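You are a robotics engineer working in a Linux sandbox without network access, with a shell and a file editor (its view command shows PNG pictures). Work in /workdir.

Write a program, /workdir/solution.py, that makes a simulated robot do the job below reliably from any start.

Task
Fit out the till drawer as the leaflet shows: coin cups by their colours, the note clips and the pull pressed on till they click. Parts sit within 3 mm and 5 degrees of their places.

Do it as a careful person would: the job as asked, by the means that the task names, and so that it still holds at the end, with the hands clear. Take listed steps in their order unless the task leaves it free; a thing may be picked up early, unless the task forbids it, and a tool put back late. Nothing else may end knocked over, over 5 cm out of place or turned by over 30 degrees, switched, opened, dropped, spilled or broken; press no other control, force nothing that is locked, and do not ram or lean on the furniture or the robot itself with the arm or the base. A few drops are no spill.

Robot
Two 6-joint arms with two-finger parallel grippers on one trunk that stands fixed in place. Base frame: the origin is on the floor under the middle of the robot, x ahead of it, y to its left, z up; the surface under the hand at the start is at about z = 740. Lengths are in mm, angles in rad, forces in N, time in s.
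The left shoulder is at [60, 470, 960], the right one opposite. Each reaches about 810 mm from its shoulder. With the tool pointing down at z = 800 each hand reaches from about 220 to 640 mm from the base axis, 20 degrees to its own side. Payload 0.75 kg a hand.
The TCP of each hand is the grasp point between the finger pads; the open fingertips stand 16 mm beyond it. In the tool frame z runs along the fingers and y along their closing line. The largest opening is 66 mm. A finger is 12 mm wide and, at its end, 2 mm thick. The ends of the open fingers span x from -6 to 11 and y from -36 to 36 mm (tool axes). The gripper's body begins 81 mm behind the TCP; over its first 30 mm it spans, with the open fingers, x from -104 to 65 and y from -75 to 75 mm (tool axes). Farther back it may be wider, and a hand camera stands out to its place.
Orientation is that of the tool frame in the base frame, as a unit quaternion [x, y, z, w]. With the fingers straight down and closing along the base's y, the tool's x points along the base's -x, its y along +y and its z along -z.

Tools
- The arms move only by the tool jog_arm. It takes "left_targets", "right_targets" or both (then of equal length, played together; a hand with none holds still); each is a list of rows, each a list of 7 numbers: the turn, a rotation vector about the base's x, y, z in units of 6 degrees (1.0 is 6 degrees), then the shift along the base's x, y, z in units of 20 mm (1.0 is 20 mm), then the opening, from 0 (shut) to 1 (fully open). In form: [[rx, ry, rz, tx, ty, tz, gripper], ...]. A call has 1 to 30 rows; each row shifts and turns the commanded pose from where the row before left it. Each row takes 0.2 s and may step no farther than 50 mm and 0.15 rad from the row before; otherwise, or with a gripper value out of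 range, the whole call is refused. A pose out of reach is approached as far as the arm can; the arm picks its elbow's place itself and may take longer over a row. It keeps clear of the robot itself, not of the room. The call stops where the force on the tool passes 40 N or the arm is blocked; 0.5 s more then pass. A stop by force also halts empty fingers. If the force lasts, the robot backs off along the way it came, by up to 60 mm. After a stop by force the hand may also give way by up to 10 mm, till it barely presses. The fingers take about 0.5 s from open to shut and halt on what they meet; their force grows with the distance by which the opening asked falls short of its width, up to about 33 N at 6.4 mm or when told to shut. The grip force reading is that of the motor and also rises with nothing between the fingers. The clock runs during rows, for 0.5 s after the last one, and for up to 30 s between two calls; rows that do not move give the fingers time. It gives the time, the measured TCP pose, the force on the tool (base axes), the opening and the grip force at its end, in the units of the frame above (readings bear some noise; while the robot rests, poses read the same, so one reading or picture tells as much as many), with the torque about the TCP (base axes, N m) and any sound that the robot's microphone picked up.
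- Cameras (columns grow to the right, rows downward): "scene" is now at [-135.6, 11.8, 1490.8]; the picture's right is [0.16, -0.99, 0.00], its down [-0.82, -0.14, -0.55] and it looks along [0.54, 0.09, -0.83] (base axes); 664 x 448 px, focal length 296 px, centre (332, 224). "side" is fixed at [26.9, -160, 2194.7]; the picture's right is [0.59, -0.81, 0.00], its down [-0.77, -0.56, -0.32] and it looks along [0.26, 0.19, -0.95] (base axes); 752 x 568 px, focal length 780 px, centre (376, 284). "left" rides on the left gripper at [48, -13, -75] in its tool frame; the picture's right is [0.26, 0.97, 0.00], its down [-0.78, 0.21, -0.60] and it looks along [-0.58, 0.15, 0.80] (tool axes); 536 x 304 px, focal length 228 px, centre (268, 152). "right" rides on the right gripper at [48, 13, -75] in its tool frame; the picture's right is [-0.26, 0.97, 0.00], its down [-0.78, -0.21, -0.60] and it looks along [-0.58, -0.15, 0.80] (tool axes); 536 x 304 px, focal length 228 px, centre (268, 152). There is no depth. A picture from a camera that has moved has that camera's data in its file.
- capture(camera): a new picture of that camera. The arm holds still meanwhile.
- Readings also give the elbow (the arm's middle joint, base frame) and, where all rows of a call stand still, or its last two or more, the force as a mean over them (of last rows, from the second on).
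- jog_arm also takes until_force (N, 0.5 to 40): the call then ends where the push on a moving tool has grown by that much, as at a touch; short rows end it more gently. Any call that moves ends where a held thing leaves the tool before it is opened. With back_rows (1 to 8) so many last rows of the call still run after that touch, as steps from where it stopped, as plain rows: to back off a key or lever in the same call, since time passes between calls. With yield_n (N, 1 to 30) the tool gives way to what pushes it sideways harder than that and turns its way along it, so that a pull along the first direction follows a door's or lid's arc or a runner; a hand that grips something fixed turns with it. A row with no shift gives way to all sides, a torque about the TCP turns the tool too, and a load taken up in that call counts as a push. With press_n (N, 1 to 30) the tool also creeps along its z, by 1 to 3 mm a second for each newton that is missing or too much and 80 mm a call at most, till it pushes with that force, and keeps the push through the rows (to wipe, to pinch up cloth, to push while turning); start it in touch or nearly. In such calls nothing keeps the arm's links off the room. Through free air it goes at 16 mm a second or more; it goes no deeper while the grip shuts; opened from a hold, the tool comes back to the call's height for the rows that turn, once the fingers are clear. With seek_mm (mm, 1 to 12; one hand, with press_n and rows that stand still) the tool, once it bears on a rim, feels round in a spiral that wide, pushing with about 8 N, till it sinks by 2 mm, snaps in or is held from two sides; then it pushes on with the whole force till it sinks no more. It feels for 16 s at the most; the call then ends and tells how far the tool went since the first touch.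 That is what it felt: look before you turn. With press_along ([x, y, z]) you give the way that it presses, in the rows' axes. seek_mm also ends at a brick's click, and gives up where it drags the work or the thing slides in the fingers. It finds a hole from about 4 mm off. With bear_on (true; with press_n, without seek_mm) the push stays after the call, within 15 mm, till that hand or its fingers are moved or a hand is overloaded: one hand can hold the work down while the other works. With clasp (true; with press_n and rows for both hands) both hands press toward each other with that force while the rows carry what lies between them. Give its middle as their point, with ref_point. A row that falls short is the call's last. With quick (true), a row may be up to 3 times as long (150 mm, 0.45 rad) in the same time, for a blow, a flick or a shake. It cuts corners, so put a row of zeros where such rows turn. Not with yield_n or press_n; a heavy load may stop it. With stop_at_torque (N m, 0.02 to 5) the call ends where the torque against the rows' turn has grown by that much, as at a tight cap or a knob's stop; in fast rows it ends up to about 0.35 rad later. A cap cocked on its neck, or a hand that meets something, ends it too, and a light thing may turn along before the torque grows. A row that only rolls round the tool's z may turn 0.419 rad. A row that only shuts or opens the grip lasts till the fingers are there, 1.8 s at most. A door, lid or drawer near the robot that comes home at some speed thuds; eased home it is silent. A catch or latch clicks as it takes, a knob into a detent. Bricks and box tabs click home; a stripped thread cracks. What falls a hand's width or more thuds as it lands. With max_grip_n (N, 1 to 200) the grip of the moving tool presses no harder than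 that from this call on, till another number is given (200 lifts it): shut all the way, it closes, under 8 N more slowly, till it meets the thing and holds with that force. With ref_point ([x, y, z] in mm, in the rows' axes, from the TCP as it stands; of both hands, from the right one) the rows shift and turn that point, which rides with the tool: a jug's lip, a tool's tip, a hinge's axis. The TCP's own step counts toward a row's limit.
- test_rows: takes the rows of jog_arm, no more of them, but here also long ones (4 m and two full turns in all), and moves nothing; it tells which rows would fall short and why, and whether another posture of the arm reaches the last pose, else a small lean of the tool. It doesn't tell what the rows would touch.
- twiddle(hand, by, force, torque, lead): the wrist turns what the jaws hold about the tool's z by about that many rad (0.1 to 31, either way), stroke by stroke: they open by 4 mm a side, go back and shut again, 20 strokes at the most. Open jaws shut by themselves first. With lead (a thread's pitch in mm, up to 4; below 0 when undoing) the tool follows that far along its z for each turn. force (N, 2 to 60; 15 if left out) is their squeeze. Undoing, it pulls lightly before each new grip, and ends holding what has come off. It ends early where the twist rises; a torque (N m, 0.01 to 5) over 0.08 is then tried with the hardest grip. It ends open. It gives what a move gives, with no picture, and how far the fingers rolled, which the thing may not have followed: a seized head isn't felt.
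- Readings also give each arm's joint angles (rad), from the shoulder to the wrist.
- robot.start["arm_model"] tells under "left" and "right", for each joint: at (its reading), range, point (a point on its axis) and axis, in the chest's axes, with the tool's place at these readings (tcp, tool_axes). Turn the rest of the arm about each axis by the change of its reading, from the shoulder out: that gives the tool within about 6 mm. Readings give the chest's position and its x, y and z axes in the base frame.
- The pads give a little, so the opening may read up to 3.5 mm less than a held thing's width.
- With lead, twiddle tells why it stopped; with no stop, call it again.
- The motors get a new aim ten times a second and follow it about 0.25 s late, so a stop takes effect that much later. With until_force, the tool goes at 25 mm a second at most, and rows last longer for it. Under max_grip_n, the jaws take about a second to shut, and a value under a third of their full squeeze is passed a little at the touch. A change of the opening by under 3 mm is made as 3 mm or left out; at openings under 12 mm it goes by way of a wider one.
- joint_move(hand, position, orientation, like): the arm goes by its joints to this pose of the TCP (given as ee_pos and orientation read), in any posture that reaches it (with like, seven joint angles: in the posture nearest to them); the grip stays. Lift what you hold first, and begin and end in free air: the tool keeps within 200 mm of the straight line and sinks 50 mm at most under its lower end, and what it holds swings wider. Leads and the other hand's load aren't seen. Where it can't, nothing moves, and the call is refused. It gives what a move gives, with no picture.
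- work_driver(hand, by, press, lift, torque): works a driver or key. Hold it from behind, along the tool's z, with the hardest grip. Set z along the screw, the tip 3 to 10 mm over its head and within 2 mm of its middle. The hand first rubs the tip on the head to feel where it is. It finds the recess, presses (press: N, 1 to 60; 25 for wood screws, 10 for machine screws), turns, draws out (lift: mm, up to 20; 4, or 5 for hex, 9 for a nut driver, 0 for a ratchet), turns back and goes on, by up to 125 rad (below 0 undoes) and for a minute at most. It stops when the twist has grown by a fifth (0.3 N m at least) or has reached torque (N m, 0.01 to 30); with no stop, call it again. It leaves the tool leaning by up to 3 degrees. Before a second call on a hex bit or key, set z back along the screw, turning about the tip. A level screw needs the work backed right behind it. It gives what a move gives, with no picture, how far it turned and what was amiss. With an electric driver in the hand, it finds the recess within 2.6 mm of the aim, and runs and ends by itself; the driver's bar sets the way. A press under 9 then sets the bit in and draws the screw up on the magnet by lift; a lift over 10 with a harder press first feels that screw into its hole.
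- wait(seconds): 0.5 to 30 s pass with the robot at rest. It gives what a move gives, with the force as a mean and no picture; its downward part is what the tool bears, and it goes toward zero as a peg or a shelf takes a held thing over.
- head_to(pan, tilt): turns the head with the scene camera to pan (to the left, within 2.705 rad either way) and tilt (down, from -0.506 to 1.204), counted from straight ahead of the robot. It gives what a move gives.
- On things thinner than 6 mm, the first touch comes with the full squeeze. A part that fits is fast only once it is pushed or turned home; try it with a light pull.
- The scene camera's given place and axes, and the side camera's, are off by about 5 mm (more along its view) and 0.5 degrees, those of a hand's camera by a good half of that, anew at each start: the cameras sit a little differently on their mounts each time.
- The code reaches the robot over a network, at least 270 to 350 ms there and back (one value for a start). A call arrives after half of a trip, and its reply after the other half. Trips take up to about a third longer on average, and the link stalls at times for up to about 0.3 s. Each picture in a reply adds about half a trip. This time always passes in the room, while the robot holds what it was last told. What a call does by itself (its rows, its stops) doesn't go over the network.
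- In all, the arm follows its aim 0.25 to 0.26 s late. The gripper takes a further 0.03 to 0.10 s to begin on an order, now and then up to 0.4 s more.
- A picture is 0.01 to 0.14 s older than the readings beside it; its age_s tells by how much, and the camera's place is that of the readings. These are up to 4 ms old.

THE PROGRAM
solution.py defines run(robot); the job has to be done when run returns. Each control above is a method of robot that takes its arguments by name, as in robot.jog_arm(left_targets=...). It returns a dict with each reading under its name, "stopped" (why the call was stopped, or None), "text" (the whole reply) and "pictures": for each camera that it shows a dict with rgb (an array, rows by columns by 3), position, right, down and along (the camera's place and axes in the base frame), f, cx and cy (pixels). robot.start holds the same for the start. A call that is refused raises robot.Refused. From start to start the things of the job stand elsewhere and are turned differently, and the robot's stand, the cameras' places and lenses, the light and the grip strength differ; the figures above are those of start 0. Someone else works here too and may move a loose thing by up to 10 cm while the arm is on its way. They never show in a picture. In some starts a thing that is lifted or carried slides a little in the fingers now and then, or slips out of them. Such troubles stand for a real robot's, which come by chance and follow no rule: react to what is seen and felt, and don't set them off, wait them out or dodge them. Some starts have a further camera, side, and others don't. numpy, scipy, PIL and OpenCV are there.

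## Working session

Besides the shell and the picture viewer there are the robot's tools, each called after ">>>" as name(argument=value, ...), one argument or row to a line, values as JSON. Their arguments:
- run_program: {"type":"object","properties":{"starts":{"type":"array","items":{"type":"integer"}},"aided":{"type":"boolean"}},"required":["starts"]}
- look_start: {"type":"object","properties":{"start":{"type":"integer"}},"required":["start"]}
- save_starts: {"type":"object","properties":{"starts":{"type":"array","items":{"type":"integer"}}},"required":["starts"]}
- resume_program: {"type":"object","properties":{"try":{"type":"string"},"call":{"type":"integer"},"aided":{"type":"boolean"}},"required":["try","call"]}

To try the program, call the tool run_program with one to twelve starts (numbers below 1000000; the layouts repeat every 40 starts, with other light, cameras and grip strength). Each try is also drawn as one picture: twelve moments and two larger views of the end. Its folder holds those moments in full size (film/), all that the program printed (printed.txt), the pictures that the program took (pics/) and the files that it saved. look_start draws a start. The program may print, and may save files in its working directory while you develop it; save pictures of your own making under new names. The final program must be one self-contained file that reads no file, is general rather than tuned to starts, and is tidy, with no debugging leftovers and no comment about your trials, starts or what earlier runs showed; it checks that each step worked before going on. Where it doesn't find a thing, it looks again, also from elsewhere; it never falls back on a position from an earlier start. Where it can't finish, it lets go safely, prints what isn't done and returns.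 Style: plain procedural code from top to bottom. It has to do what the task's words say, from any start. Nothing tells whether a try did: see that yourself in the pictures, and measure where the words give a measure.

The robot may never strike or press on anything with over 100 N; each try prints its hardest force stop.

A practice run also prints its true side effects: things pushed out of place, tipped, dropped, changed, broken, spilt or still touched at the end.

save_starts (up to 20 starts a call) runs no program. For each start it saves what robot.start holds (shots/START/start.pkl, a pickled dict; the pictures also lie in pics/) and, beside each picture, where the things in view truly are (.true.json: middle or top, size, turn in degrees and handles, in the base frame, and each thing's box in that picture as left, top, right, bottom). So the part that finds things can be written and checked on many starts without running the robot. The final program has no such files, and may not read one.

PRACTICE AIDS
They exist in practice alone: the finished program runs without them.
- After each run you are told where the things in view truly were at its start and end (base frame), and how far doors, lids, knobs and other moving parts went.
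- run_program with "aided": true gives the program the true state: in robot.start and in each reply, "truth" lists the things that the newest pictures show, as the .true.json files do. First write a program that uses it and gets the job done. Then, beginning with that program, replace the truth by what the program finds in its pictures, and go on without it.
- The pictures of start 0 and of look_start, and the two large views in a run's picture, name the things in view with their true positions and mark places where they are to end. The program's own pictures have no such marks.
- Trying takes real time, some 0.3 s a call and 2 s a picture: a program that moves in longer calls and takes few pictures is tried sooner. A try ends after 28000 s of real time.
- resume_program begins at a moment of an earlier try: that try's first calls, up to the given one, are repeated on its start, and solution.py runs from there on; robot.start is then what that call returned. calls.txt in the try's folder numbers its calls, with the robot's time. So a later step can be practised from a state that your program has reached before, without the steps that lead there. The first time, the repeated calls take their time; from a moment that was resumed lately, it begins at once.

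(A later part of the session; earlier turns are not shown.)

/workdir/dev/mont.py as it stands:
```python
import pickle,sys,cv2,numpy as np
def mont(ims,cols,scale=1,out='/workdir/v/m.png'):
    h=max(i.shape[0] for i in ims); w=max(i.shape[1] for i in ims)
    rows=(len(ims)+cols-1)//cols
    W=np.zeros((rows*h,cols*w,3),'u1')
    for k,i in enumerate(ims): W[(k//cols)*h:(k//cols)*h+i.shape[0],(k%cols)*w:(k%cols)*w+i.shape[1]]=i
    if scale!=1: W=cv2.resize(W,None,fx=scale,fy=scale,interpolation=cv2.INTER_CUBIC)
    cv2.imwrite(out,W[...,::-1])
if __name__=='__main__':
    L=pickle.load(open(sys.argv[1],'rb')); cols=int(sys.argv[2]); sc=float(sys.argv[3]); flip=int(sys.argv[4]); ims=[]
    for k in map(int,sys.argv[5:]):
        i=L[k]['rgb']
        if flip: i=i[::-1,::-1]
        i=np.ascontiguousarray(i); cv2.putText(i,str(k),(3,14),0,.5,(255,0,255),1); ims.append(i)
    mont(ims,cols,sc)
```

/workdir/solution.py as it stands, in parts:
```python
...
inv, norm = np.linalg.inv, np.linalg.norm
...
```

>>> run_program(
  starts=[280,281,282,283,284,285,286,287,288,289,290,873],
  aided=false,
)

```text
start 280: the program ran to its end; ended at 2234 s after 1082 calls; force stops 1, the hardest at 40 N; side effects: none; picture: runs/063_start280/film.png
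truly, at the start (base frame, mm): till drawer box middle [541.0, -10.0, 767.0], turned -89.0 degrees; long divider middle [445.0, -248.0, 757.0], turned -5.0 degrees; long divider middle [441.0, -286.0, 757.0], turned -5.0 degrees; short divider middle [438.0, -324.0, 757.0], turned -5.0 degrees; short divider middle [434.0, -362.0, 757.0], turned -5.0 degrees; short divider middle [430.0, -400.0, 757.0], turned -5.0 degrees; oak front middle [449.0, -205.0, 767.0], turned 175.0 degrees; coin cup middle [412.0, 365.0, 760.0], turned -59.0 degrees; coin cup middle [412.0, 497.0, 760.0], turned 122.0 degrees; coin cup middle [333.0, 151.0, 760.0], turned -86.0 degrees; coin cup middle [351.0, 301.0, 760.0], turned -64.0 degrees; coin cup middle [493.0, 420.0, 760.0], turned -150.0 degrees; coin cup middle [331.0, 374.0, 760.0], turned 58.0 degrees; coin cup middle [360.0, 232.0, 760.0], turned -104.0 degrees; coin cup middle [452.0, 216.0, 760.0], turned -107.0 degrees; brass pull middle [346.0, 53.0, 748.0], turned -91.0 degrees
truly, at the end (base frame, mm): till drawer box middle [432.0, 19.0, 767.0], turned -94.0 degrees; long divider middle [351.0, 26.0, 761.0], turned 86.0 degrees; long divider middle [407.0, 21.0, 761.0], turned 86.0 degrees; short divider middle [438.0, 19.0, 761.0], turned -5.0 degrees; short divider middle [432.0, -53.0, 761.0], turned -5.0 degrees; short divider middle [443.0, 91.0, 761.0], turned -4.0 degrees; oak front middle [327.0, 27.0, 771.0], turned -94.0 degrees; coin cup middle [388.0, 147.0, 768.0], turned -94.0 degrees; coin cup middle [382.0, 75.0, 768.0], turned 86.0 degrees; coin cup middle [386.0, 114.0, 768.0], turned -94.0 degrees; coin cup middle [380.0, 43.0, 768.0], turned -94.0 degrees; coin cup middle [377.0, 4.0,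 768.0], turned 86.0 degrees; coin cup middle [375.0, -28.0, 768.0], turned 86.0 degrees; coin cup middle [369.0, -101.0, 768.0], turned 86.0 degrees; coin cup middle [371.0, -68.0, 768.0], turned -94.0 degrees; brass pull middle [314.0, 28.0, 771.0], turned -94.0 degrees
Trouble: stopped in row 10 (left hand): the force on the tool passed its limit at 40 N (the readings are from after the stop); the commanded pose is now the measured one
Trouble: a hand cannot reach that far
Trouble: no way to take a note clip and get it to its place
The till drawer is fitted out.

start 281: the program ran to its end; ended at 2130 s after 1021 calls; force stops 0; side effects: none; picture: runs/063_start281/film.png
truly, at the start (base frame, mm): till drawer box middle [406.0, 37.0, 767.0], turned -88.0 degrees; long divider middle [387.0, -195.0, 757.0], turned 1.0 degrees; long divider middle [387.0, -233.0, 757.0], turned 1.0 degrees; short divider middle [388.0, -271.0, 757.0], turned 1.0 degrees; short divider middle [388.0, -309.0, 757.0], turned 1.0 degrees; short divider middle [388.0, -347.0, 757.0], turned 1.0 degrees; oak front middle [386.0, -152.0, 767.0], turned -179.0 degrees; coin cup middle [356.0, 401.0, 760.0], turned -90.0 degrees; coin cup middle [313.0, 547.0, 760.0], turned -91.0 degrees; coin cup middle [317.0, 236.0, 760.0], turned -119.0 degrees; coin cup middle [250.0, 338.0, 760.0], turned -85.0 degrees; coin cup middle [451.0, 401.0, 760.0], turned 163.0 degrees; coin cup middle [287.0, 444.0, 760.0], turned -100.0 degrees; coin cup middle [238.0, 277.0, 760.0], turned 67.0 degrees; coin cup middle [327.0, 315.0, 760.0], turned -153.0 degrees; brass pull middle [248.0, 71.0, 748.0], turned -97.0 degrees
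truly, at the end (base frame, mm): till drawer box middle [415.0, 44.0, 767.0], turned -88.0 degrees; long divider middle [390.0, 43.0, 761.0], turned 92.0 degrees; long divider middle [334.0, 41.0, 761.0], turned 92.0 degrees; short divider middle [418.0, 116.0, 761.0], turned 2.0 degrees; short divider middle [421.0, 44.0, 761.0], turned 2.0 degrees; short divider middle [424.0, -28.0, 761.0], turned 2.0 degrees; oak front middle [310.0, 40.0, 771.0], turned -88.0 degrees; coin cup middle [358.0, 133.0, 768.0], turned -88.0 degrees; coin cup middle [360.0, 94.0, 768.0], turned 92.0 degrees; coin cup middle [357.0, 166.0, 768.0], turned -87.0 degrees; coin cup middle [364.0, -11.0, 768.0], turned 92.0 degrees; coin cup middle [361.0, 62.0, 768.0], turned 92.0 degrees; coin cup middle [363.0, 22.0, 768.0], turned 92.0 degrees; coin cup middle [365.0, -50.0, 768.0], turned 92.0 degrees; coin cup middle [367.0, -83.0, 768.0], turned -88.0 degrees; brass pull middle [297.0, 39.0, 771.0], turned -88.0 degrees
Trouble: a part slipped out of the fingers
Trouble: the fingers did not close on the pull as they should
The till drawer is fitted out.

start 282: the program ran to its end; ended at 2024 s after 1003 calls; force stops 0; side effects: none; picture: runs/063_start282/film.png
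truly, at the start (base frame, mm): till drawer box middle [483.0, -128.0, 767.0], turned 167.0 degrees; long divider middle [403.0, -370.0, 757.0], turned -5.0 degrees; long divider middle [400.0, -407.0, 757.0], turned -5.0 degrees; short divider middle [397.0, -445.0, 757.0], turned -5.0 degrees; short divider middle [394.0, -483.0, 757.0], turned -5.0 degrees; short divider middle [391.0, -521.0, 757.0], turned -5.0 degrees; oak front middle [407.0, -327.0, 767.0], turned 175.0 degrees; coin cup middle [385.0, 243.0, 760.0], turned -85.0 degrees; coin cup middle [356.0, 325.0, 760.0], turned -4.0 degrees; coin cup middle [423.0, 53.0, 760.0], turned 62.0 degrees; coin cup middle [320.0, 165.0, 760.0], turned -104.0 degrees; coin cup middle [436.0, 377.0, 760.0], turned -80.0 degrees; coin cup middle [292.0, 301.0, 760.0], turned 32.0 degrees; coin cup middle [323.0, 95.0, 760.0], turned -76.0 degrees; coin cup middle [474.0, 207.0, 760.0], turned -159.0 degrees; brass pull middle [283.0, -28.0, 748.0], turned -83.0 degrees
truly, at the end (base frame, mm): till drawer box middle [404.0, -91.0, 767.0], turned 175.0 degrees; long divider middle [411.0, -10.0, 761.0], turned 175.0 degrees; long divider middle [406.0, -66.0, 761.0], turned -5.0 degrees; short divider middle [331.0, -90.0, 761.0], turned -95.0 degrees; short divider middle [475.0, -103.0, 761.0], turned -95.0 degrees; short divider middle [403.0, -97.0, 761.0], turned -95.0 degrees; oak front middle [413.0, 14.0, 771.0], turned 175.0 degrees; coin cup middle [500.0, -46.0, 768.0], turned 175.0 degrees; coin cup middle [461.0, -42.0, 768.0], turned 175.0 degrees; coin cup middle [532.0, -49.0, 768.0], turned -5.0 degrees; coin cup middle [390.0, -36.0, 768.0], turned 175.0 degrees; coin cup middle [356.0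, -33.0, 768.0], turned 175.0 degrees; coin cup middle [429.0, -40.0, 768.0], turned 175.0 degrees; coin cup middle [284.0, -27.0, 768.0], turned -5.0 degrees; coin cup middle [317.0, -29.0, 768.0], turned 175.0 degrees; brass pull middle [415.0, 27.0, 771.0], turned 175.0 degrees
Trouble: the red cup does not go in beside its mate
The till drawer is fitted out.

start 283: the program ran to its end; ended at 2154 s after 1075 calls; force stops 2, the hardest at 42 N; side effects: none; picture: runs/063_start283/film.png
truly, at the start (base frame, mm): till drawer box middle [554.0, 2.0, 767.0], turned -96.0 degrees; long divider middle [448.0, -268.0, 757.0], turned 0.0 degrees; long divider middle [448.0, -306.0, 757.0], turned 0.0 degrees; short divider middle [448.0, -344.0, 757.0], turned 0.0 degrees; short divider middle [447.0, -382.0, 757.0], turned 0.0 degrees; short divider middle [447.0, -420.0, 757.0], turned 0.0 degrees; oak front middle [448.0, -225.0, 767.0], turned 180.0 degrees; coin cup middle [397.0, 356.0, 760.0], turned -71.0 degrees; coin cup middle [391.0, 446.0, 760.0], turned 165.0 degrees; coin cup middle [440.0, 203.0, 760.0], turned -94.0 degrees; coin cup middle [310.0, 312.0, 760.0], turned -79.0 degrees; coin cup middle [398.0, 516.0, 760.0], turned -101.0 degrees; coin cup middle [316.0, 421.0, 760.0], turned -135.0 degrees; coin cup middle [308.0, 136.0, 760.0], turned -145.0 degrees; coin cup middle [389.0, 283.0, 760.0], turned -118.0 degrees; brass pull middle [303.0, -11.0, 748.0], turned -84.0 degrees
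truly, at the end (base frame, mm): till drawer box middle [465.0, 1.0, 767.0], turned -109.0 degrees; long divider middle [441.0, 10.0, 761.0], turned 71.0 degrees; long divider middle [388.0, 28.0, 761.0], turned 71.0 degrees; short divider middle [494.0, 68.0, 761.0], turned -19.0 degrees; short divider middle [470.0, 0.0, 761.0], turned -19.0 degrees; short divider middle [446.0, -68.0, 761.0], turned -19.0 degrees; oak front middle [366.0, 36.0, 771.0], turned -109.0 degrees; coin cup middle [445.0, 106.0, 768.0], turned -109.0 degrees; coin cup middle [456.0, 136.0, 768.0], turned 71.0 degrees; coin cup middle [432.0, 69.0, 768.0], turned -109.0 degrees; coin cup middle [421.0, 38.0, 768.0], turned -109.0 degrees; coin cup middle [397.0, -30.0, 768.0], turned -109.0 degrees; coin cup middle [408.0, 1.0, 768.0], turned -109.0 degrees; coin cup middle [384.0, -67.0, 768.0], turned -110.0 degrees; coin cup middle [373.0, -98.0, 768.0], turned -109.0 degrees; brass pull middle [354.0, 40.0, 771.0], turned -109.0 degrees
Trouble: stopped in row 11 (left hand): the force on the tool passed its limit at 42 N (the readings are from after the stop); the commanded pose is now the measured one
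Trouble: the fingers did not close on the yellow cup as they should
Trouble: the wrist would have to turn over
Trouble: stopped in row 12 (left hand): the force on the tool passed its limit at 40 N (the readings are from after the stop); the commanded pose is now the measured one
Trouble: a hand cannot reach that far
Trouble: the yellow cup is not where it was
Trouble: the fingers met something on the way to the note clip
The till drawer is fitted out.

start 284: the program ran to its end; ended at 2049 s after 965 calls; force stops 0; side effects: none; picture: runs/063_start284/film.png
truly, at the start (base frame, mm): till drawer box middle [547.0, -42.0, 767.0], turned -92.0 degrees; long divider middle [513.0, -280.0, 757.0], turned -2.0 degrees; long divider middle [512.0, -318.0, 757.0], turned -2.0 degrees; short divider middle [510.0, -356.0, 757.0], turned -2.0 degrees; short divider middle [509.0, -394.0, 757.0], turned -2.0 degrees; short divider middle [508.0, -432.0, 757.0], turned -2.0 degrees; oak front middle [515.0, -237.0, 767.0], turned 178.0 degrees; coin cup middle [529.0, 330.0, 760.0], turned -1.0 degrees; coin cup middle [434.0, 523.0, 760.0], turned 153.0 degrees; coin cup middle [466.0, 194.0, 760.0], turned -179.0 degrees; coin cup middle [397.0, 278.0, 760.0], turned -18.0 degrees; coin cup middle [619.0, 493.0, 760.0], turned 9.0 degrees; coin cup middle [454.0, 441.0, 760.0], turned -34.0 degrees; coin cup middle [405.0, 164.0, 760.0], turned -97.0 degrees; coin cup middle [470.0, 265.0, 760.0], turned -104.0 degrees; brass pull middle [383.0, 45.0, 748.0], turned -91.0 degrees
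truly, at the end (base frame, mm): till drawer box middle [491.0, 62.0, 767.0], turned -115.0 degrees; long divider middle [418.0, 96.0, 761.0], turned 65.0 degrees; long divider middle [468.0, 72.0, 761.0], turned 65.0 degrees; short divider middle [465.0, -6.0, 761.0], turned -25.0 degrees; short divider middle [527.0, 124.0, 761.0], turned -25.0 degrees; short divider middle [496.0, 59.0, 761.0], turned -25.0 degrees; oak front middle [396.0, 106.0, 771.0], turned -115.0 degrees; coin cup middle [496.0, 197.0, 768.0], turned -115.0 degrees; coin cup middle [465.0, 132.0, 768.0], turned 65.0 degrees; coin cup middle [482.0, 167.0, 768.0], turned 65.0 degrees; coin cup middle [434.0, 67.0, 768.0], turned 65.0 degrees; coin cup middle [451.0, 103.0, 768.0], turned -115.0 degrees; coin cup middle [421.0, 38.0, 768.0], turned 65.0 degrees; coin cup middle [404.0, 2.0, 768.0], turned -115.0 degrees; coin cup middle [390.0, -27.0, 768.0], turned 65.0 degrees; brass pull middle [384.0, 112.0, 771.0], turned -115.0 degrees
Trouble: a part slipped out of the fingers
The till drawer is fitted out.

start 285: the program ran to its end; ended at 2083 s after 1000 calls; force stops 0; side effects: none; picture: runs/063_start285/film.png
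truly, at the start (base frame, mm): till drawer box middle [568.0, -48.0, 767.0], turned -87.0 degrees; long divider middle [518.0, -294.0, 757.0], turned 2.0 degrees; long divider middle [519.0, -332.0, 757.0], turned 2.0 degrees; short divider middle [521.0, -370.0, 757.0], turned 2.0 degrees; short divider middle [522.0, -408.0, 757.0], turned 2.0 degrees; short divider middle [524.0, -446.0, 757.0], turned 2.0 degrees; oak front middle [516.0, -251.0, 767.0], turned -178.0 degrees; coin cup middle [438.0, 345.0, 760.0], turned -108.0 degrees; coin cup middle [338.0, 367.0, 760.0], turned -64.0 degrees; coin cup middle [514.0, 148.0, 760.0], turned -85.0 degrees; coin cup middle [344.0, 235.0, 760.0], turned -120.0 degrees; coin cup middle [413.0, 423.0, 760.0], turned -54.0 degrees; coin cup middle [356.0, 297.0, 760.0], turned -96.0 degrees; coin cup middle [387.0, 140.0, 760.0], turned -69.0 degrees; coin cup middle [424.0, 230.0, 760.0], turned -106.0 degrees; brass pull middle [391.0, 29.0, 748.0], turned -94.0 degrees
truly, at the end (base frame, mm): till drawer box middle [453.0, -10.0, 767.0], turned -79.0 degrees; long divider middle [428.0, -14.0, 761.0], turned 101.0 degrees; long divider middle [373.0, -25.0, 761.0], turned 101.0 degrees; short divider middle [473.0, -79.0, 761.0], turned 11.0 degrees; short divider middle [459.0, -9.0, 761.0], turned 11.0 degrees; short divider middle [445.0, 62.0, 761.0], turned 11.0 degrees; oak front middle [350.0, -30.0, 771.0], turned -79.0 degrees; coin cup middle [391.0, 32.0, 768.0], turned 101.0 degrees; coin cup middle [383.0, 70.0, 768.0], turned -79.0 degrees; coin cup middle [377.0, 102.0, 768.0], turned -79.0 degrees; coin cup middle [411.0, -71.0, 768.0], turned -79.0 degrees; coin cup middle [397.0, 0.0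, 768.0], turned -79.0 degrees; coin cup middle [404.0, -39.0, 768.0], turned 101.0 degrees; coin cup middle [419.0, -110.0, 768.0], turned -79.0 degrees; coin cup middle [425.0, -142.0, 768.0], turned -79.0 degrees; brass pull middle [337.0, -32.0, 771.0], turned 101.0 degrees
The till drawer is fitted out.

start 286: the program ran to its end; ended at 1948 s after 938 calls; force stops 0; side effects: none; picture: runs/063_start286/film.png
truly, at the start (base frame, mm): till drawer box middle [462.0, -25.0, 767.0], turned -88.0 degrees; long divider middle [452.0, -248.0, 757.0], turned 1.0 degrees; long divider middle [453.0, -286.0, 757.0], turned 1.0 degrees; short divider middle [454.0, -324.0, 757.0], turned 1.0 degrees; short divider middle [455.0, -362.0, 757.0], turned 1.0 degrees; short divider middle [455.0, -400.0, 757.0], turned 1.0 degrees; oak front middle [452.0, -205.0, 767.0], turned -179.0 degrees; coin cup middle [435.0, 403.0, 760.0], turned -94.0 degrees; coin cup middle [349.0, 541.0, 760.0], turned -159.0 degrees; coin cup middle [290.0, 109.0, 760.0], turned -93.0 degrees; coin cup middle [292.0, 292.0, 760.0], turned -103.0 degrees; coin cup middle [538.0, 479.0, 760.0], turned 84.0 degrees; coin cup middle [339.0, 405.0, 760.0], turned 153.0 degrees; coin cup middle [369.0, 205.0, 760.0], turned 57.0 degrees; coin cup middle [398.0, 290.0, 760.0], turned 76.0 degrees; brass pull middle [292.0, 35.0, 748.0], turned -84.0 degrees
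truly, at the end (base frame, mm): till drawer box middle [440.0, 16.0, 767.0], turned -68.0 degrees; long divider middle [416.0, 7.0, 761.0], turned 112.0 degrees; long divider middle [364.0, -14.0, 761.0], turned 112.0 degrees; short divider middle [418.0, 85.0, 761.0], turned 22.0 degrees; short divider middle [445.0, 18.0, 761.0], turned 22.0 degrees; short divider middle [472.0, -49.0, 761.0], turned 22.0 degrees; oak front middle [342.0, -23.0, 771.0], turned -68.0 degrees; coin cup middle [370.0, 45.0, 768.0], turned -68.0 degrees; coin cup middle [356.0, 81.0, 768.0], turned 112.0 degrees; coin cup middle [344.0, 112.0, 768.0], turned -68.0 degrees; coin cup middle [409.0, -52.0, 768.0], turned -68.0 degrees; coin cup middle [397.0, -22.0, 768.0], turned -68.0 degrees; coin cup middle [382.0, 15.0, 768.0], turned 112.0 degrees; coin cup middle [424.0, -88.0, 768.0], turned 112.0 degrees; coin cup middle [437.0, -119.0, 768.0], turned -68.0 degrees; brass pull middle [330.0, -28.0, 771.0], turned -68.0 degrees
Trouble: a part slipped out of the fingers
The till drawer is fitted out.

start 287: the program ran to its end; ended at 1946 s after 941 calls; force stops 0; side effects: none; picture: runs/063_start287/film.png
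truly, at the start (base frame, mm): till drawer box middle [570.0, 62.0, 767.0], turned -78.0 degrees; long divider middle [518.0, -198.0, 757.0], turned 5.0 degrees; long divider middle [521.0, -236.0, 757.0], turned 5.0 degrees; short divider middle [525.0, -274.0, 757.0], turned 5.0 degrees; short divider middle [529.0, -312.0, 757.0], turned 5.0 degrees; short divider middle [532.0, -349.0, 757.0], turned 5.0 degrees; oak front middle [514.0, -155.0, 767.0], turned -175.0 degrees; coin cup middle [421.0, 474.0, 760.0], turned 162.0 degrees; coin cup middle [331.0, 469.0, 760.0], turned 16.0 degrees; coin cup middle [417.0, 257.0, 760.0], turned -86.0 degrees; coin cup middle [338.0, 324.0, 760.0], turned -90.0 degrees; coin cup middle [342.0, 566.0, 760.0], turned 32.0 degrees; coin cup middle [324.0, 396.0, 760.0], turned -84.0 degrees; coin cup middle [332.0, 229.0, 760.0], turned -84.0 degrees; coin cup middle [419.0, 370.0, 760.0], turned -105.0 degrees; brass pull middle [367.0, 27.0, 748.0], turned -52.0 degrees
truly, at the end (base frame, mm): till drawer box middle [452.0, 32.0, 767.0], turned -76.0 degrees; long divider middle [428.0, 26.0, 761.0], turned 104.0 degrees; long divider middle [374.0, 12.0, 761.0], turned 104.0 degrees; short divider middle [440.0, 103.0, 761.0], turned 14.0 degrees; short divider middle [476.0, -37.0, 761.0], turned 14.0 degrees; short divider middle [458.0, 33.0, 761.0], turned 14.0 degrees; oak front middle [350.0, 5.0, 771.0], turned -76.0 degrees; coin cup middle [378.0, 107.0, 768.0], turned 104.0 degrees; coin cup middle [370.0, 139.0, 768.0], turned -76.0 degrees; coin cup middle [387.0, 70.0, 768.0], turned -76.0 degrees; coin cup middle [405.0, 0.0, 768.0], turned -76.0 degrees; coin cup middle [395.0, 38.0, 768.0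], turned -76.0 degrees; coin cup middle [413.0, -31.0, 768.0], turned 104.0 degrees; coin cup middle [431.0, -102.0, 768.0], turned 104.0 degrees; coin cup middle [423.0, -70.0, 768.0], turned -76.0 degrees; brass pull middle [338.0, 2.0, 771.0], turned 104.0 degrees
The till drawer is fitted out.

start 288: the program ran to its end; ended at 2190 s after 1061 calls; force stops 1, the hardest at 40 N; side effects: none; picture: runs/063_start288/film.png
truly, at the start (base frame, mm): till drawer box middle [443.0, -56.0, 767.0], turned -101.0 degrees; long divider middle [377.0, -301.0, 757.0], turned -4.0 degrees; long divider middle [374.0, -338.0, 757.0], turned -4.0 degrees; short divider middle [371.0, -376.0, 757.0], turned -4.0 degrees; short divider middle [368.0, -414.0, 757.0], turned -4.0 degrees; short divider middle [365.0, -452.0, 757.0], turned -4.0 degrees; oak front middle [380.0, -258.0, 767.0], turned 176.0 degrees; coin cup middle [342.0, 347.0, 760.0], turned -122.0 degrees; coin cup middle [266.0, 425.0, 760.0], turned -11.0 degrees; coin cup middle [358.0, 167.0, 760.0], turned -27.0 degrees; coin cup middle [282.0, 243.0, 760.0], turned -73.0 degrees; coin cup middle [338.0, 469.0, 760.0], turned 0.0 degrees; coin cup middle [262.0, 332.0, 760.0], turned -132.0 degrees; coin cup middle [250.0, 166.0, 760.0], turned -179.0 degrees; coin cup middle [398.0, 234.0, 760.0], turned -71.0 degrees; brass pull middle [270.0, -88.0, 748.0], turned -85.0 degrees
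truly, at the end (base frame, mm): till drawer box middle [423.0, 1.0, 767.0], turned -76.0 degrees; long divider middle [398.0, -5.0, 761.0], turned 104.0 degrees; long divider middle [344.0, -18.0, 761.0], turned 104.0 degrees; short divider middle [411.0, 72.0, 761.0], turned 14.0 degrees; short divider middle [445.0, -68.0, 761.0], turned 14.0 degrees; short divider middle [428.0, 2.0, 761.0], turned 14.0 degrees; oak front middle [321.0, -24.0, 771.0], turned -76.0 degrees; coin cup middle [358.0, 39.0, 768.0], turned 103.0 degrees; coin cup middle [349.0, 77.0, 768.0], turned -76.0 degrees; coin cup middle [341.0, 109.0, 768.0], turned -76.0 degrees; coin cup middle [383.0, -61.0, 768.0], turned -76.0 degrees; coin cup middle [366.0, 8.0, 768.0], turned 104.0 degrees; coin cup middle [376.0, -30.0, 768.0], turned 104.0 degrees; coin cup middle [393.0, -100.0, 768.0], turned -76.0 degrees; coin cup middle [401.0, -133.0, 768.0], turned -76.0 degrees; brass pull middle [308.0, -27.0, 771.0], turned -76.0 degrees
Trouble: the short divider does not go in
Trouble: the yellow cup does not go in
Trouble: the wrist would have to turn over
Trouble: the fingers did not close on the yellow cup as they should
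Trouble: the wrist would have to turn over
Trouble: stopped in row 18 (right hand): the force on the tool passed its limit at 40 N (the readings are from after the stop); the commanded pose is now the measured one
Trouble: the box is not where it was
Trouble: the yellow cup is not where it was
The till drawer is fitted out.

start 289: the program ran to its end; ended at 1979 s after 961 calls; force stops 0; side effects: none; picture: runs/063_start289/film.png
truly, at the start (base frame, mm): till drawer box middle [499.0, -26.0, 767.0], turned -87.0 degrees; long divider middle [454.0, -291.0, 757.0], turned 3.0 degrees; long divider middle [456.0, -329.0, 757.0], turned 3.0 degrees; short divider middle [458.0, -367.0, 757.0], turned 3.0 degrees; short divider middle [460.0, -405.0, 757.0], turned 3.0 degrees; short divider middle [462.0, -443.0, 757.0], turned 3.0 degrees; oak front middle [452.0, -248.0, 767.0], turned -177.0 degrees; coin cup middle [474.0, 201.0, 760.0], turned -109.0 degrees; coin cup middle [302.0, 374.0, 760.0], turned 113.0 degrees; coin cup middle [375.0, 168.0, 760.0], turned 5.0 degrees; coin cup middle [393.0, 301.0, 760.0], turned 92.0 degrees; coin cup middle [414.0, 486.0, 760.0], turned 179.0 degrees; coin cup middle [298.0, 269.0, 760.0], turned -92.0 degrees; coin cup middle [292.0, 160.0, 760.0], turned -4.0 degrees; coin cup middle [376.0, 247.0, 760.0], turned -87.0 degrees; brass pull middle [299.0, 72.0, 748.0], turned -71.0 degrees
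truly, at the end (base frame, mm): till drawer box middle [424.0, -25.0, 767.0], turned -73.0 degrees; long divider middle [399.0, -33.0, 761.0], turned 107.0 degrees; long divider middle [346.0, -49.0, 761.0], turned 107.0 degrees; short divider middle [408.0, 45.0, 761.0], turned 17.0 degrees; short divider middle [450.0, -92.0, 761.0], turned 17.0 degrees; short divider middle [429.0, -24.0, 761.0], turned 17.0 degrees; oak front middle [323.0, -56.0, 771.0], turned -73.0 degrees; coin cup middle [345.0, 47.0, 768.0], turned -73.0 degrees; coin cup middle [336.0, 77.0, 768.0], turned 107.0 degrees; coin cup middle [357.0, 9.0, 768.0], turned -73.0 degrees; coin cup middle [366.0, -22.0, 768.0], turned 107.0 degrees; coin cup middle [378.0, -60.0, 768.0], turned -73.0 degrees; coin cup middle [388.0, -91.0, 768.0], turned 107.0 degrees; coin cup middle [399.0, -128.0, 768.0], turned -73.0 degrees; coin cup middle [409.0, -160.0, 768.0], turned -73.0 degrees; brass pull middle [311.0, -60.0, 771.0], turned 107.0 degrees
Trouble: the box has been moved
Trouble: the fingers did not close on the pull as they should
The till drawer is fitted out.

start 290: the program ran to its end; ended at 2231 s after 1084 calls; force stops 0; side effects: none; picture: runs/063_start290/film.png
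truly, at the start (base frame, mm): till drawer box middle [481.0, -107.0, 767.0], turned -16.0 degrees; long divider middle [390.0, -330.0, 757.0], turned -5.0 degrees; long divider middle [386.0, -368.0, 757.0], turned -5.0 degrees; short divider middle [383.0, -406.0, 757.0], turned -5.0 degrees; short divider middle [395.0, -445.0, 757.0], turned -5.0 degrees; short divider middle [376.0, -481.0, 757.0], turned -5.0 degrees; oak front middle [394.0, -287.0, 767.0], turned 175.0 degrees; coin cup middle [392.0, 320.0, 760.0], turned -120.0 degrees; coin cup middle [320.0, 463.0, 760.0], turned 90.0 degrees; coin cup middle [454.0, 95.0, 760.0], turned 17.0 degrees; coin cup middle [383.0, 112.0, 760.0], turned -122.0 degrees; coin cup middle [396.0, 425.0, 760.0], turned 75.0 degrees; coin cup middle [308.0, 223.0, 760.0], turned -64.0 degrees; coin cup middle [282.0, 132.0, 760.0], turned -134.0 degrees; coin cup middle [424.0, 208.0, 760.0], turned -112.0 degrees; brass pull middle [274.0, 30.0, 748.0], turned -76.0 degrees
truly, at the end (base frame, mm): till drawer box middle [468.0, -14.0, 767.0], turned -35.0 degrees; long divider middle [421.0, -80.0, 761.0], turned -35.0 degrees; long divider middle [454.0, -34.0, 761.0], turned 145.0 degrees; short divider middle [471.0, -9.0, 761.0], turned 55.0 degrees; short divider middle [530.0, -51.0, 761.0], turned 55.0 degrees; short divider middle [413.0, 33.0, 761.0], turned 55.0 degrees; oak front middle [408.0, -100.0, 771.0], turned -35.0 degrees; coin cup middle [362.0, -4.0, 768.0], turned 145.0 degrees; coin cup middle [394.0, -26.0, 768.0], turned -35.0 degrees; coin cup middle [336.0, 15.0, 768.0], turned -35.0 degrees; coin cup middle [479.0, -87.0, 768.0], turned -36.0 degrees; coin cup middle [453.0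, -68.0, 768.0], turned 145.0 degrees; coin cup middle [421.0, -45.0, 768.0], turned 145.0 degrees; coin cup middle [539.0, -129.0, 768.0], turned 145.0 degrees; coin cup middle [513.0, -110.0, 768.0], turned -35.0 degrees; brass pull middle [400.0, -110.0, 771.0], turned -35.0 degrees
Trouble: the hand is too far from where it should be
Trouble: the yellow cup does not go in beside its mate
The till drawer is fitted out.

start 873: the program ran to its end; ended at 2792 s after 1373 calls; force stops 0; side effects: none; picture: runs/063_start873/film.png
truly, at the start (base frame, mm): till drawer box middle [613.0, -66.0, 767.0], turned 102.0 degrees; long divider middle [539.0, -322.0, 757.0], turned 0.0 degrees; long divider middle [539.0, -360.0, 757.0], turned 0.0 degrees; short divider middle [548.0, -398.0, 757.0], turned 0.0 degrees; short divider middle [539.0, -436.0, 757.0], turned 0.0 degrees; short divider middle [539.0, -474.0, 757.0], turned 0.0 degrees; oak front middle [539.0, -279.0, 767.0], turned -180.0 degrees; coin cup middle [528.0, 287.0, 760.0], turned 122.0 degrees; coin cup middle [427.0, 381.0, 760.0], turned 91.0 degrees; coin cup middle [502.0, 151.0, 760.0], turned -94.0 degrees; coin cup middle [399.0, 192.0, 760.0], turned -78.0 degrees; coin cup middle [513.0, 421.0, 760.0], turned 139.0 degrees; coin cup middle [397.0, 288.0, 760.0], turned -58.0 degrees; coin cup middle [405.0, 16.0, 760.0], turned 116.0 degrees; coin cup middle [394.0, 134.0, 760.0], turned -105.0 degrees; brass pull middle [421.0, -71.0, 748.0], turned -99.0 degrees
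truly, at the end (base frame, mm): till drawer box middle [464.0, 158.0, 767.0], turned 90.0 degrees; long divider middle [490.0, 158.0, 761.0], turned 90.0 degrees; long divider middle [546.0, 158.0, 761.0], turned 90.0 degrees; short divider middle [459.0, 86.0, 761.0], turned -180.0 degrees; short divider middle [459.0, 158.0, 761.0], turned -180.0 degrees; short divider middle [459.0, 230.0, 761.0], turned -180.0 degrees; oak front middle [569.0, 158.0, 771.0], turned 90.0 degrees; coin cup middle [518.0, 35.0, 768.0], turned -89.0 degrees; coin cup middle [518.0, 107.0, 768.0], turned 90.0 degrees; coin cup middle [518.0, 67.0, 768.0], turned -90.0 degrees; coin cup middle [518.0, 178.0, 768.0], turned -90.0 degrees; coin cup middle [518.0, 139.0, 768.0], turned 90.0 degrees; coin cup middle [518.0, 210.0, 768.0], turned 90.0 degrees; coin cup middle [518.0, 250.0, 768.0], turned -90.0 degrees; coin cup middle [518.0, 283.0, 768.0], turned -90.0 degrees; brass pull middle [583.0, 158.0, 771.0], turned -90.0 degrees
Trouble: the fingers met something on the way to the note clip
Trouble: the fingers did not close on the note clip as they should
Trouble: no way to take a note clip and get it to its place
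Trouble: the fingers did not close on the note clip as they should
Trouble: no way to take a note clip and get it to its place
The till drawer is fitted out.
```

```bash
cd /workdir && cmp solution.py dev/final_v2.py && echo "solution = v2" && cat dev/ends.py && cd dev && python3 ends.py 063; ls /workdir/runs/063_start280 /workdir/runs/063_start280/film; ls /workdir/runs/063_start280/pics | tail -5; tail -5 /workdir/runs/063_start280/calls.txt
```

```text
solution = v2
from mont import *
import glob,os,sys
ims=[]
for d in sorted(glob.glob('/workdir/runs/%s*'%sys.argv[1])):
    f=sorted(glob.glob(d+'/film/*.png'))[-1]; i=cv2.imread(f)[...,::-1].copy()
    h=cv2.cvtColor(i,cv2.COLOR_RGB2HSV).astype(int)
    red=((h[...,0]<6)|(h[...,0]>174))&(h[...,1]>140)&(h[...,2]>40); red[:110]=0; red[290:]=0; red[:,:200]=0; red[:,470:]=0
    y,x=np.median(np.argwhere(red),0).astype(int) if red.any() else (190,340)
    c=cv2.resize(i[y-55:y+55,x-95:x+95],None,fx=2.6,fy=2.6,interpolation=cv2.INTER_CUBIC); cv2.putText(c,d[-3:],(3,16),0,.6,(255,0,255),2); ims.append(c)
mont(ims,3)
/workdir/runs/063_start280:
calls.txt
film
film.png
pics
printed.txt
solution.py

/workdir/runs/063_start280/film:
00_0s.png
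01_48s.png
02_123s.png
03_178s.png
04_357s.png
05_553s.png
06_764s.png
07_953s.png
08_1312s.png
09_1620s.png
10_2102s.png
11_2234s.png
990_right.png
995_right.json
995_right.png
997_right.json
997_right.png
1078 2222.8 s jog_arm
1079 2224.2 s jog_arm
1080 2224.5 s capture
1081 2229.2 s jog_arm
1082 2233.4 s jog_arm
```

View /workdir/v/m.png

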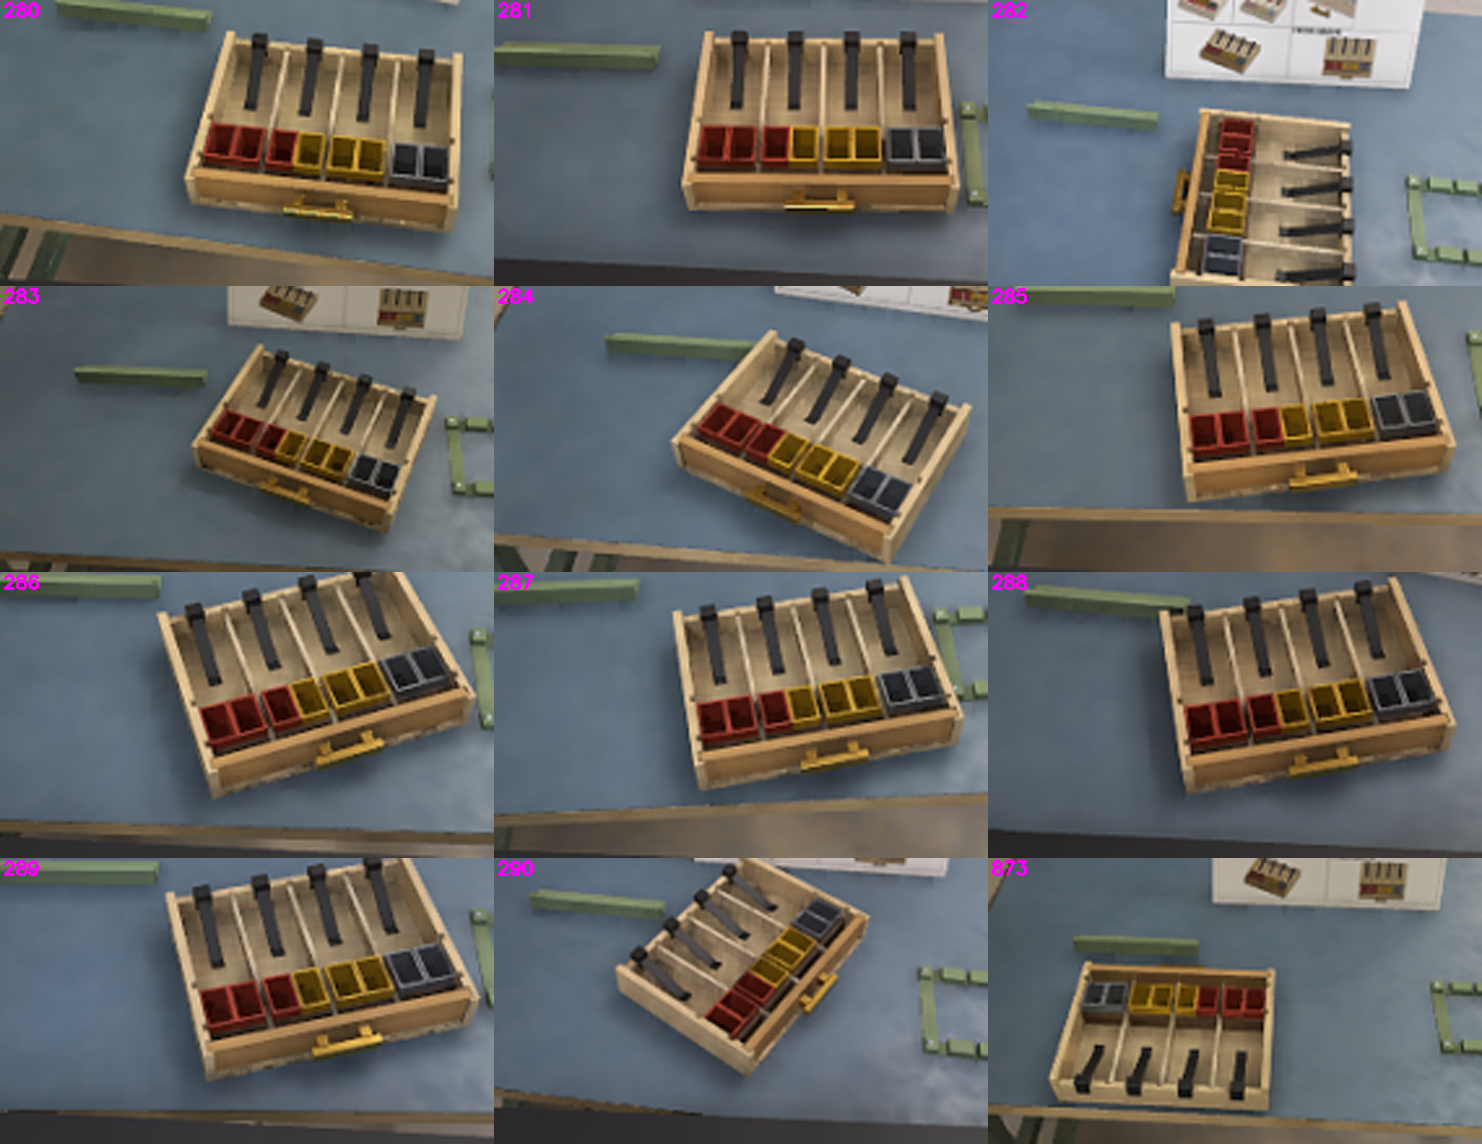

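```bash
cd /workdir && cat > dev/measure063.py <<'EOF'
import numpy as np
# true end poses as reported by run 063: box, 2 long, 3 short, front, 8 cups, pull  (x y z yaw)
R={
280:"432 19 767 -94;351 26 761 86;407 21 761 86;438 19 761 -5;432 -53 761 -5;443 91 761 -4;327 27 771 -94;388 147 768 -94;382 75 768 86;386 114 768 -94;380 43 768 -94;377 4 768 86;375 -28 768 86;369 -101 768 86;371 -68 768 -94;314 28 771 -94",
281:"415 44 767 -88;390 43 761 92;334 41 761 92;418 116 761 2;421 44 761 2;424 -28 761 2;310 40 771 -88;358 133 768 -88;360 94 768 92;357 166 768 -87;364 -11 768 92;361 62 768 92;363 22 768 92;365 -50 768 92;367 -83 768 -88;297 39 771 -88",
282:"404 -91 767 175;411 -10 761 175;406 -66 761 -5;331 -90 761 -95;475 -103 761 -95;403 -97 761 -95;413 14 771 175;500 -46 768 175;461 -42 768 175;532 -49 768 -5;390 -36 768 175;356 -33 768 175;429 -40 768 175;284 -27 768 -5;317 -29 768 175;415 27 771 175",
283:"465 1 767 -109;441 10 761 71;388 28 761 71;494 68 761 -19;470 0 761 -19;446 -68 761 -19;366 36 771 -109;445 106 768 -109;456 136 768 71;432 69 768 -109;421 38 768 -109;397 -30 768 -109;408 1 768 -109;384 -67 768 -110;373 -98 768 -109;354 40 771 -109",
284:"491 62 767 -115;418 96 761 65;468 72 761 65;465 -6 761 -25;527 124 761 -25;496 59 761 -25;396 106 771 -115;496 197 768 -115;465 132 768 65;482 167 768 65;434 67 768 65;451 103 768 -115;421 38 768 65;404 2 768 -115;390 -27 768 65;384 112 771 -115",
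285:"453 -10 767 -79;428 -14 761 101;373 -25 761 101;473 -79 761 11;459 -9 761 11;445 62 761 11;350 -30 771 -79;391 32 768 101;383 70 768 -79;377 102 768 -79;411 -71 768 -79;397 0 768 -79;404 -39 768 101;419 -110 768 -79;425 -142 768 -79;337 -32 771 101",
286:"440 16 767 -68;416 7 761 112;364 -14 761 112;418 85 761 22;445 18 761 22;472 -49 761 22;342 -23 771 -68;370 45 768 -68;356 81 768 112;344 112 768 -68;409 -52 768 -68;397 -22 768 -68;382 15 768 112;424 -88 768 112;437 -119 768 -68;330 -28 771 -68",
287:"452 32 767 -76;428 26 761 104;374 12 761 104;440 103 761 14;476 -37 761 14;458 33 761 14;350 5 771 -76;378 107 768 104;370 139 768 -76;387 70 768 -76;405 0 768 -76;395 38 768 -76;413 -31 768 104;431 -102 768 104;423 -70 768 -76;338 2 771 104",
288:"423 1 767 -76;398 -5 761 104;344 -18 761 104;411 72 761 14;445 -68 761 14;428 2 761 14;321 -24 771 -76;358 39 768 103;349 77 768 -76;341 109 768 -76;383 -61 768 -76;366 8 768 104;376 -30 768 104;393 -100 768 -76;401 -133 768 -76;308 -27 771 -76",
289:"424 -25 767 -73;399 -33 761 107;346 -49 761 107;408 45 761 17;450 -92 761 17;429 -24 761 17;323 -56 771 -73;345 47 768 -73;336 77 768 107;357 9 768 -73;366 -22 768 107;378 -60 768 -73;388 -91 768 107;399 -128 768 -73;409 -160 768 -73;311 -60 771 107",
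290:"468 -14 767 -35;421 -80 761 -35;454 -34 761 145;471 -9 761 55;530 -51 761 55;413 33 761 55;408 -100 771 -35;362 -4 768 145;394 -26 768 -35;336 15 768 -35;479 -87 768 -36;453 -68 768 145;421 -45 768 145;539 -129 768 145;513 -110 768 -35;400 -110 771 -35",
873:"464 158 767 90;490 158 761 90;546 158 761 90;459 86 761 -180;459 158 761 -180;459 230 761 -180;569 158 771 90;518 35 768 -89;518 107 768 90;518 67 768 -90;518 178 768 -90;518 139 768 90;518 210 768 90;518 250 768 -90;518 283 768 -90;583 158 771 -90"}
long_=[(0,-81,761),(0,-25,761)]; short=[(x,5.5,761) for x in(-72,0,72)]
cups=[(c+s*16.5,-53,768) for c in(-108,-36,36,108) for s in(-1,1)]
G=[long_]*2+[short]*3+[[(0,-105,771)]]+[cups[:3]]*3+[cups[3:6]]*3+[cups[6:]]*2+[[(0,-118,771)]]
for s,t in R.items():
    a=np.array([r.split() for r in t.split(';')],float); b,p=a[0],a[1:]; c,n=np.cos(np.radians(b[3])),np.sin(np.radians(b[3]))
    l=np.c_[(p[:,:2]-b[:2])@np.array([[c,-n],[n,c]]),p[:,2]]
    e=[np.linalg.norm(np.array(g)-q,axis=1).min() for g,q in zip(G,l)]
    print(s,'worst offset %.1f mm (part %d), worst turn %.0f deg'%(max(e),np.argmax(e),np.abs((p[:,3]-b[3]+45)%90-45).max()))
EOF
python3 dev/measure063.py; for s in 280 283 288 281 284 286; do echo == $s; grep -v -E "^[0-9]+ [0-9.]+ s (jog_arm|capture|joint_move|head_to|wait)$" runs/063_start$s/calls.txt | cut -c1-200 | head; done; grep -n "click" solution.py
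```

```text
280 worst offset 1.8 mm (part 13), worst turn 1 deg
281 worst offset 1.0 mm (part 6), worst turn 1 deg
282 worst offset 1.3 mm (part 13), worst turn 0 deg
283 worst offset 2.0 mm (part 13), worst turn 1 deg
284 worst offset 1.5 mm (part 13), worst turn 0 deg
285 worst offset 1.1 mm (part 2), worst turn 0 deg
286 worst offset 1.7 mm (part 11), worst turn 0 deg
287 worst offset 1.6 mm (part 5), worst turn 0 deg
288 worst offset 2.2 mm (part 9), worst turn 1 deg
289 worst offset 1.8 mm (part 7), worst turn 0 deg
290 worst offset 1.7 mm (part 9), worst turn 1 deg
873 worst offset 1.8 mm (part 6), worst turn 1 deg
== 280
== 283
== 288
== 281
== 284
== 286
435:    """Counts clicks and brings the arms' frames up to date. A joint that has moved has a new share of its play."""
436:    world.clicks += any(sound in str(reply.get('heard')) for sound in ('click', 'snap'))
1641:                             part=None, clicks=0, done=False, tries=0, box_tries=0, refits=0, passing=np.full(2, PASSING), setting=setting))
2388:    return height(part, place) < level or clicked(place)
2395:def clicked(place):
2396:    return place.kind.snaps and world.clicks > place.clicks
2411:    past = height(arm.held, place) < level - 2.5 or clicked(place)
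2421:    """The hands press toward each other, harder each time, till the held part clicks."""
2424:        if arm.held and not clicked(place):
2432:    """Presses the held part home while the other hand holds the box. A part that does not click is drawn back out."""
2442:    if arm.held and not clicked(place):
2447:    return is_guided(arm, place) and clicked(place)
2452:    kind, way, place.clicks = place.kind, way_in(place), world.clicks
2466:        return not kind.snaps or clicked(place) or press_against_hand(arm, place)
2469:    if guided and kind.snaps and not clicked(place):
2643:        if not clicked(place) and (not part.seen or is_adrift(part, place) or height(part, place) > 1.8 + 2 * part.kind.snaps):
2654:        if not clicked(place) and (askew or is_adrift(part, place) or n == 3 and not_home):
2657:        if clicked(place) or not part.kind.snaps and height(part, place) < 1.8 + .4 * n:
2660:            print('Not sure: the %s is fully in, but no click was heard.' % part.name)
2673:    vars(world).update(robot=robot, clicks=0, begun=False, overhang=0, unsought=False, last_trouble=None)
2811:        place.clicks = world.clicks
```

```bash
cd /workdir && sed -n '/^def finish/,/^# -----/p' solution.py; cat dev/mont.py; cat dev/st.py | head -30; grep -n -i -E "start [0-9]|trial|earlier run|debug|truth|TODO" solution.py
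```

```text
def finish(place):
    """Checks the part in its place and presses it home where it is not. False if it has to come out again."""
    part = place.part
    for n in range(4):
        if not clicked(place) and (not part.seen or is_adrift(part, place) or height(part, place) > 1.8 + 2 * part.kind.snaps):
            loosen(part, *seated_spread(place, 2))
            seen = any([inspect(part), inspect(part)])
            check_box()
            if not seen:
                lose(part)
                break
        askew = np.ptp(miss(part, place) @ place.way) > min(20, part.shape.radius / 3)
        if is_adrift(part, place) and not askew and n < 3 and close_up(place):
            continue
        not_home = height(part, place) > 2.7 or part.kind.snaps and place.refits < 2
        if not clicked(place) and (askew or is_adrift(part, place) or n == 3 and not_home):
            place.refits += n == 3
            break
        if clicked(place) or not part.kind.snaps and height(part, place) < 1.8 + .4 * n:
            return True
        if n == 3:
            print('Not sure: the %s is fully in, but no click was heard.' % part.name)
            return True
        if place.way[Y]:
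            pinch(place)
        else:
            poke(place, max(part.kind.push, 6) + 2 + 2 * n)
    vacate(place)
    return False


# ---------------------------------------------------------------- the job
import pickle,sys,cv2,numpy as np
def mont(ims,cols,scale=1,out='/workdir/v/m.png'):
    h=max(i.shape[0] for i in ims); w=max(i.shape[1] for i in ims)
    rows=(len(ims)+cols-1)//cols
    W=np.zeros((rows*h,cols*w,3),'u1')
    for k,i in enumerate(ims): W[(k//cols)*h:(k//cols)*h+i.shape[0],(k%cols)*w:(k%cols)*w+i.shape[1]]=i
    if scale!=1: W=cv2.resize(W,None,fx=scale,fy=scale,interpolation=cv2.INTER_CUBIC)
    cv2.imwrite(out,W[...,::-1])
if __name__=='__main__':
    L=pickle.load(open(sys.argv[1],'rb')); cols=int(sys.argv[2]); sc=float(sys.argv[3]); flip=int(sys.argv[4]); ims=[]
    for k in map(int,sys.argv[5:]):
        i=L[k]['rgb']
        if flip: i=i[::-1,::-1]
        i=np.ascontiguousarray(i); cv2.putText(i,str(k),(3,14),0,.5,(255,0,255),1); ims.append(i)
    mont(ims,cols,sc)
"""st.py RUNPREFIX steps... : one compact line per step"""
import sys,glob,re
want=[int(a) for a in sys.argv[2:]]
for d in sorted(glob.glob('/workdir/runs/'+sys.argv[1]+'*')):
    k=-3; out={}
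    for l in open(d+'/trace.txt'):
        w=l.split()
        if len(w)<3 or not w[0].isdigit(): continue
        nums=[float(x) for x in re.findall(r'-?\d+\.?\d*',' '.join(w[3:]).replace('np.int64','').replace('np.float64',''))]
        o=out.setdefault(k,[]); t=w[2]; ax=1 if k==18 else 2
        if t=='STEP': k=int(w[3]); out.setdefault(k,[]).append('@'+w[0])
        elif t=='aim':
            if o and o[-1].startswith('a') and o[-1][1:].isdigit(): o[-1]='a%d'%(int(o[-1][1:])+1)
            else: o.append('a1')
        elif t=='height': o.append('%.0f/%.0f'%(nums[ax],nums[3+ax]))
        elif t=='RESULT': o.append('R%s(%.0f/%.0f)'%('' if w[-7:].count('None')==0 else '?',nums[ax],nums[3+ax]))
        elif t=='closed': o.append('%s%s'%(w[3][0].upper(),w[-2].replace('.0','')) + ('' if abs(float(w[-2])-float(w[-1])-.9)<.8 else '=%s'%w[-1]))
        elif t=='TROUBLE':
            s='!'+' '.join(w[3:9])
            if not any(x.endswith(s+'!') for x in o[-2:]): o.append('[%s]%s!'%(w[0],s))
        elif t=='unconfirmed': o.append('u')
        elif t=='confirmed': o.append('c')
        elif t=='CRASH': o.append('CRASH')
        elif t=='slid': o.append('SLID%.0f'%max(abs(nums[0]),abs(nums[1])))
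        elif t=='MARK': o.append(' '.join(w[3:]))
        elif t=='reply' and 'heard' in l: o.append('*'+re.search(r"'heard': '([^']*)",l).group(1))
    for k,o in out.items():
        if (not want or k in want) and o: print(d.split('start')[1],k,' '.join(o))
```

```bash
cd /workdir && for s in 280 283 288; do echo == $s; ls runs/063_start$s/pics | grep scene.png | sed 's/_scene.png//' | sort -n | tr '\n' ' '; echo; done; head -c 600 runs/063_start288/pics/$(ls runs/063_start288/pics | grep json | tail -1)
```

```text
== 280
000 005 006 026 046 070 082 
== 283
000 005 006 025 045 064 079 726 
== 288
000 005 006 026 045 061 076 086 698 700 701 731 
{"position": [651.8, 310.7, 911.6], "right": [-0.6865, -0.7253, 0.0516], "down": [-0.71, 0.6839, 0.1674], "along": [-0.1567, 0.0783, -0.9845], "f": 227.8, "cx": 268.0, "cy": 152.0, "age_s": 0.124}
```

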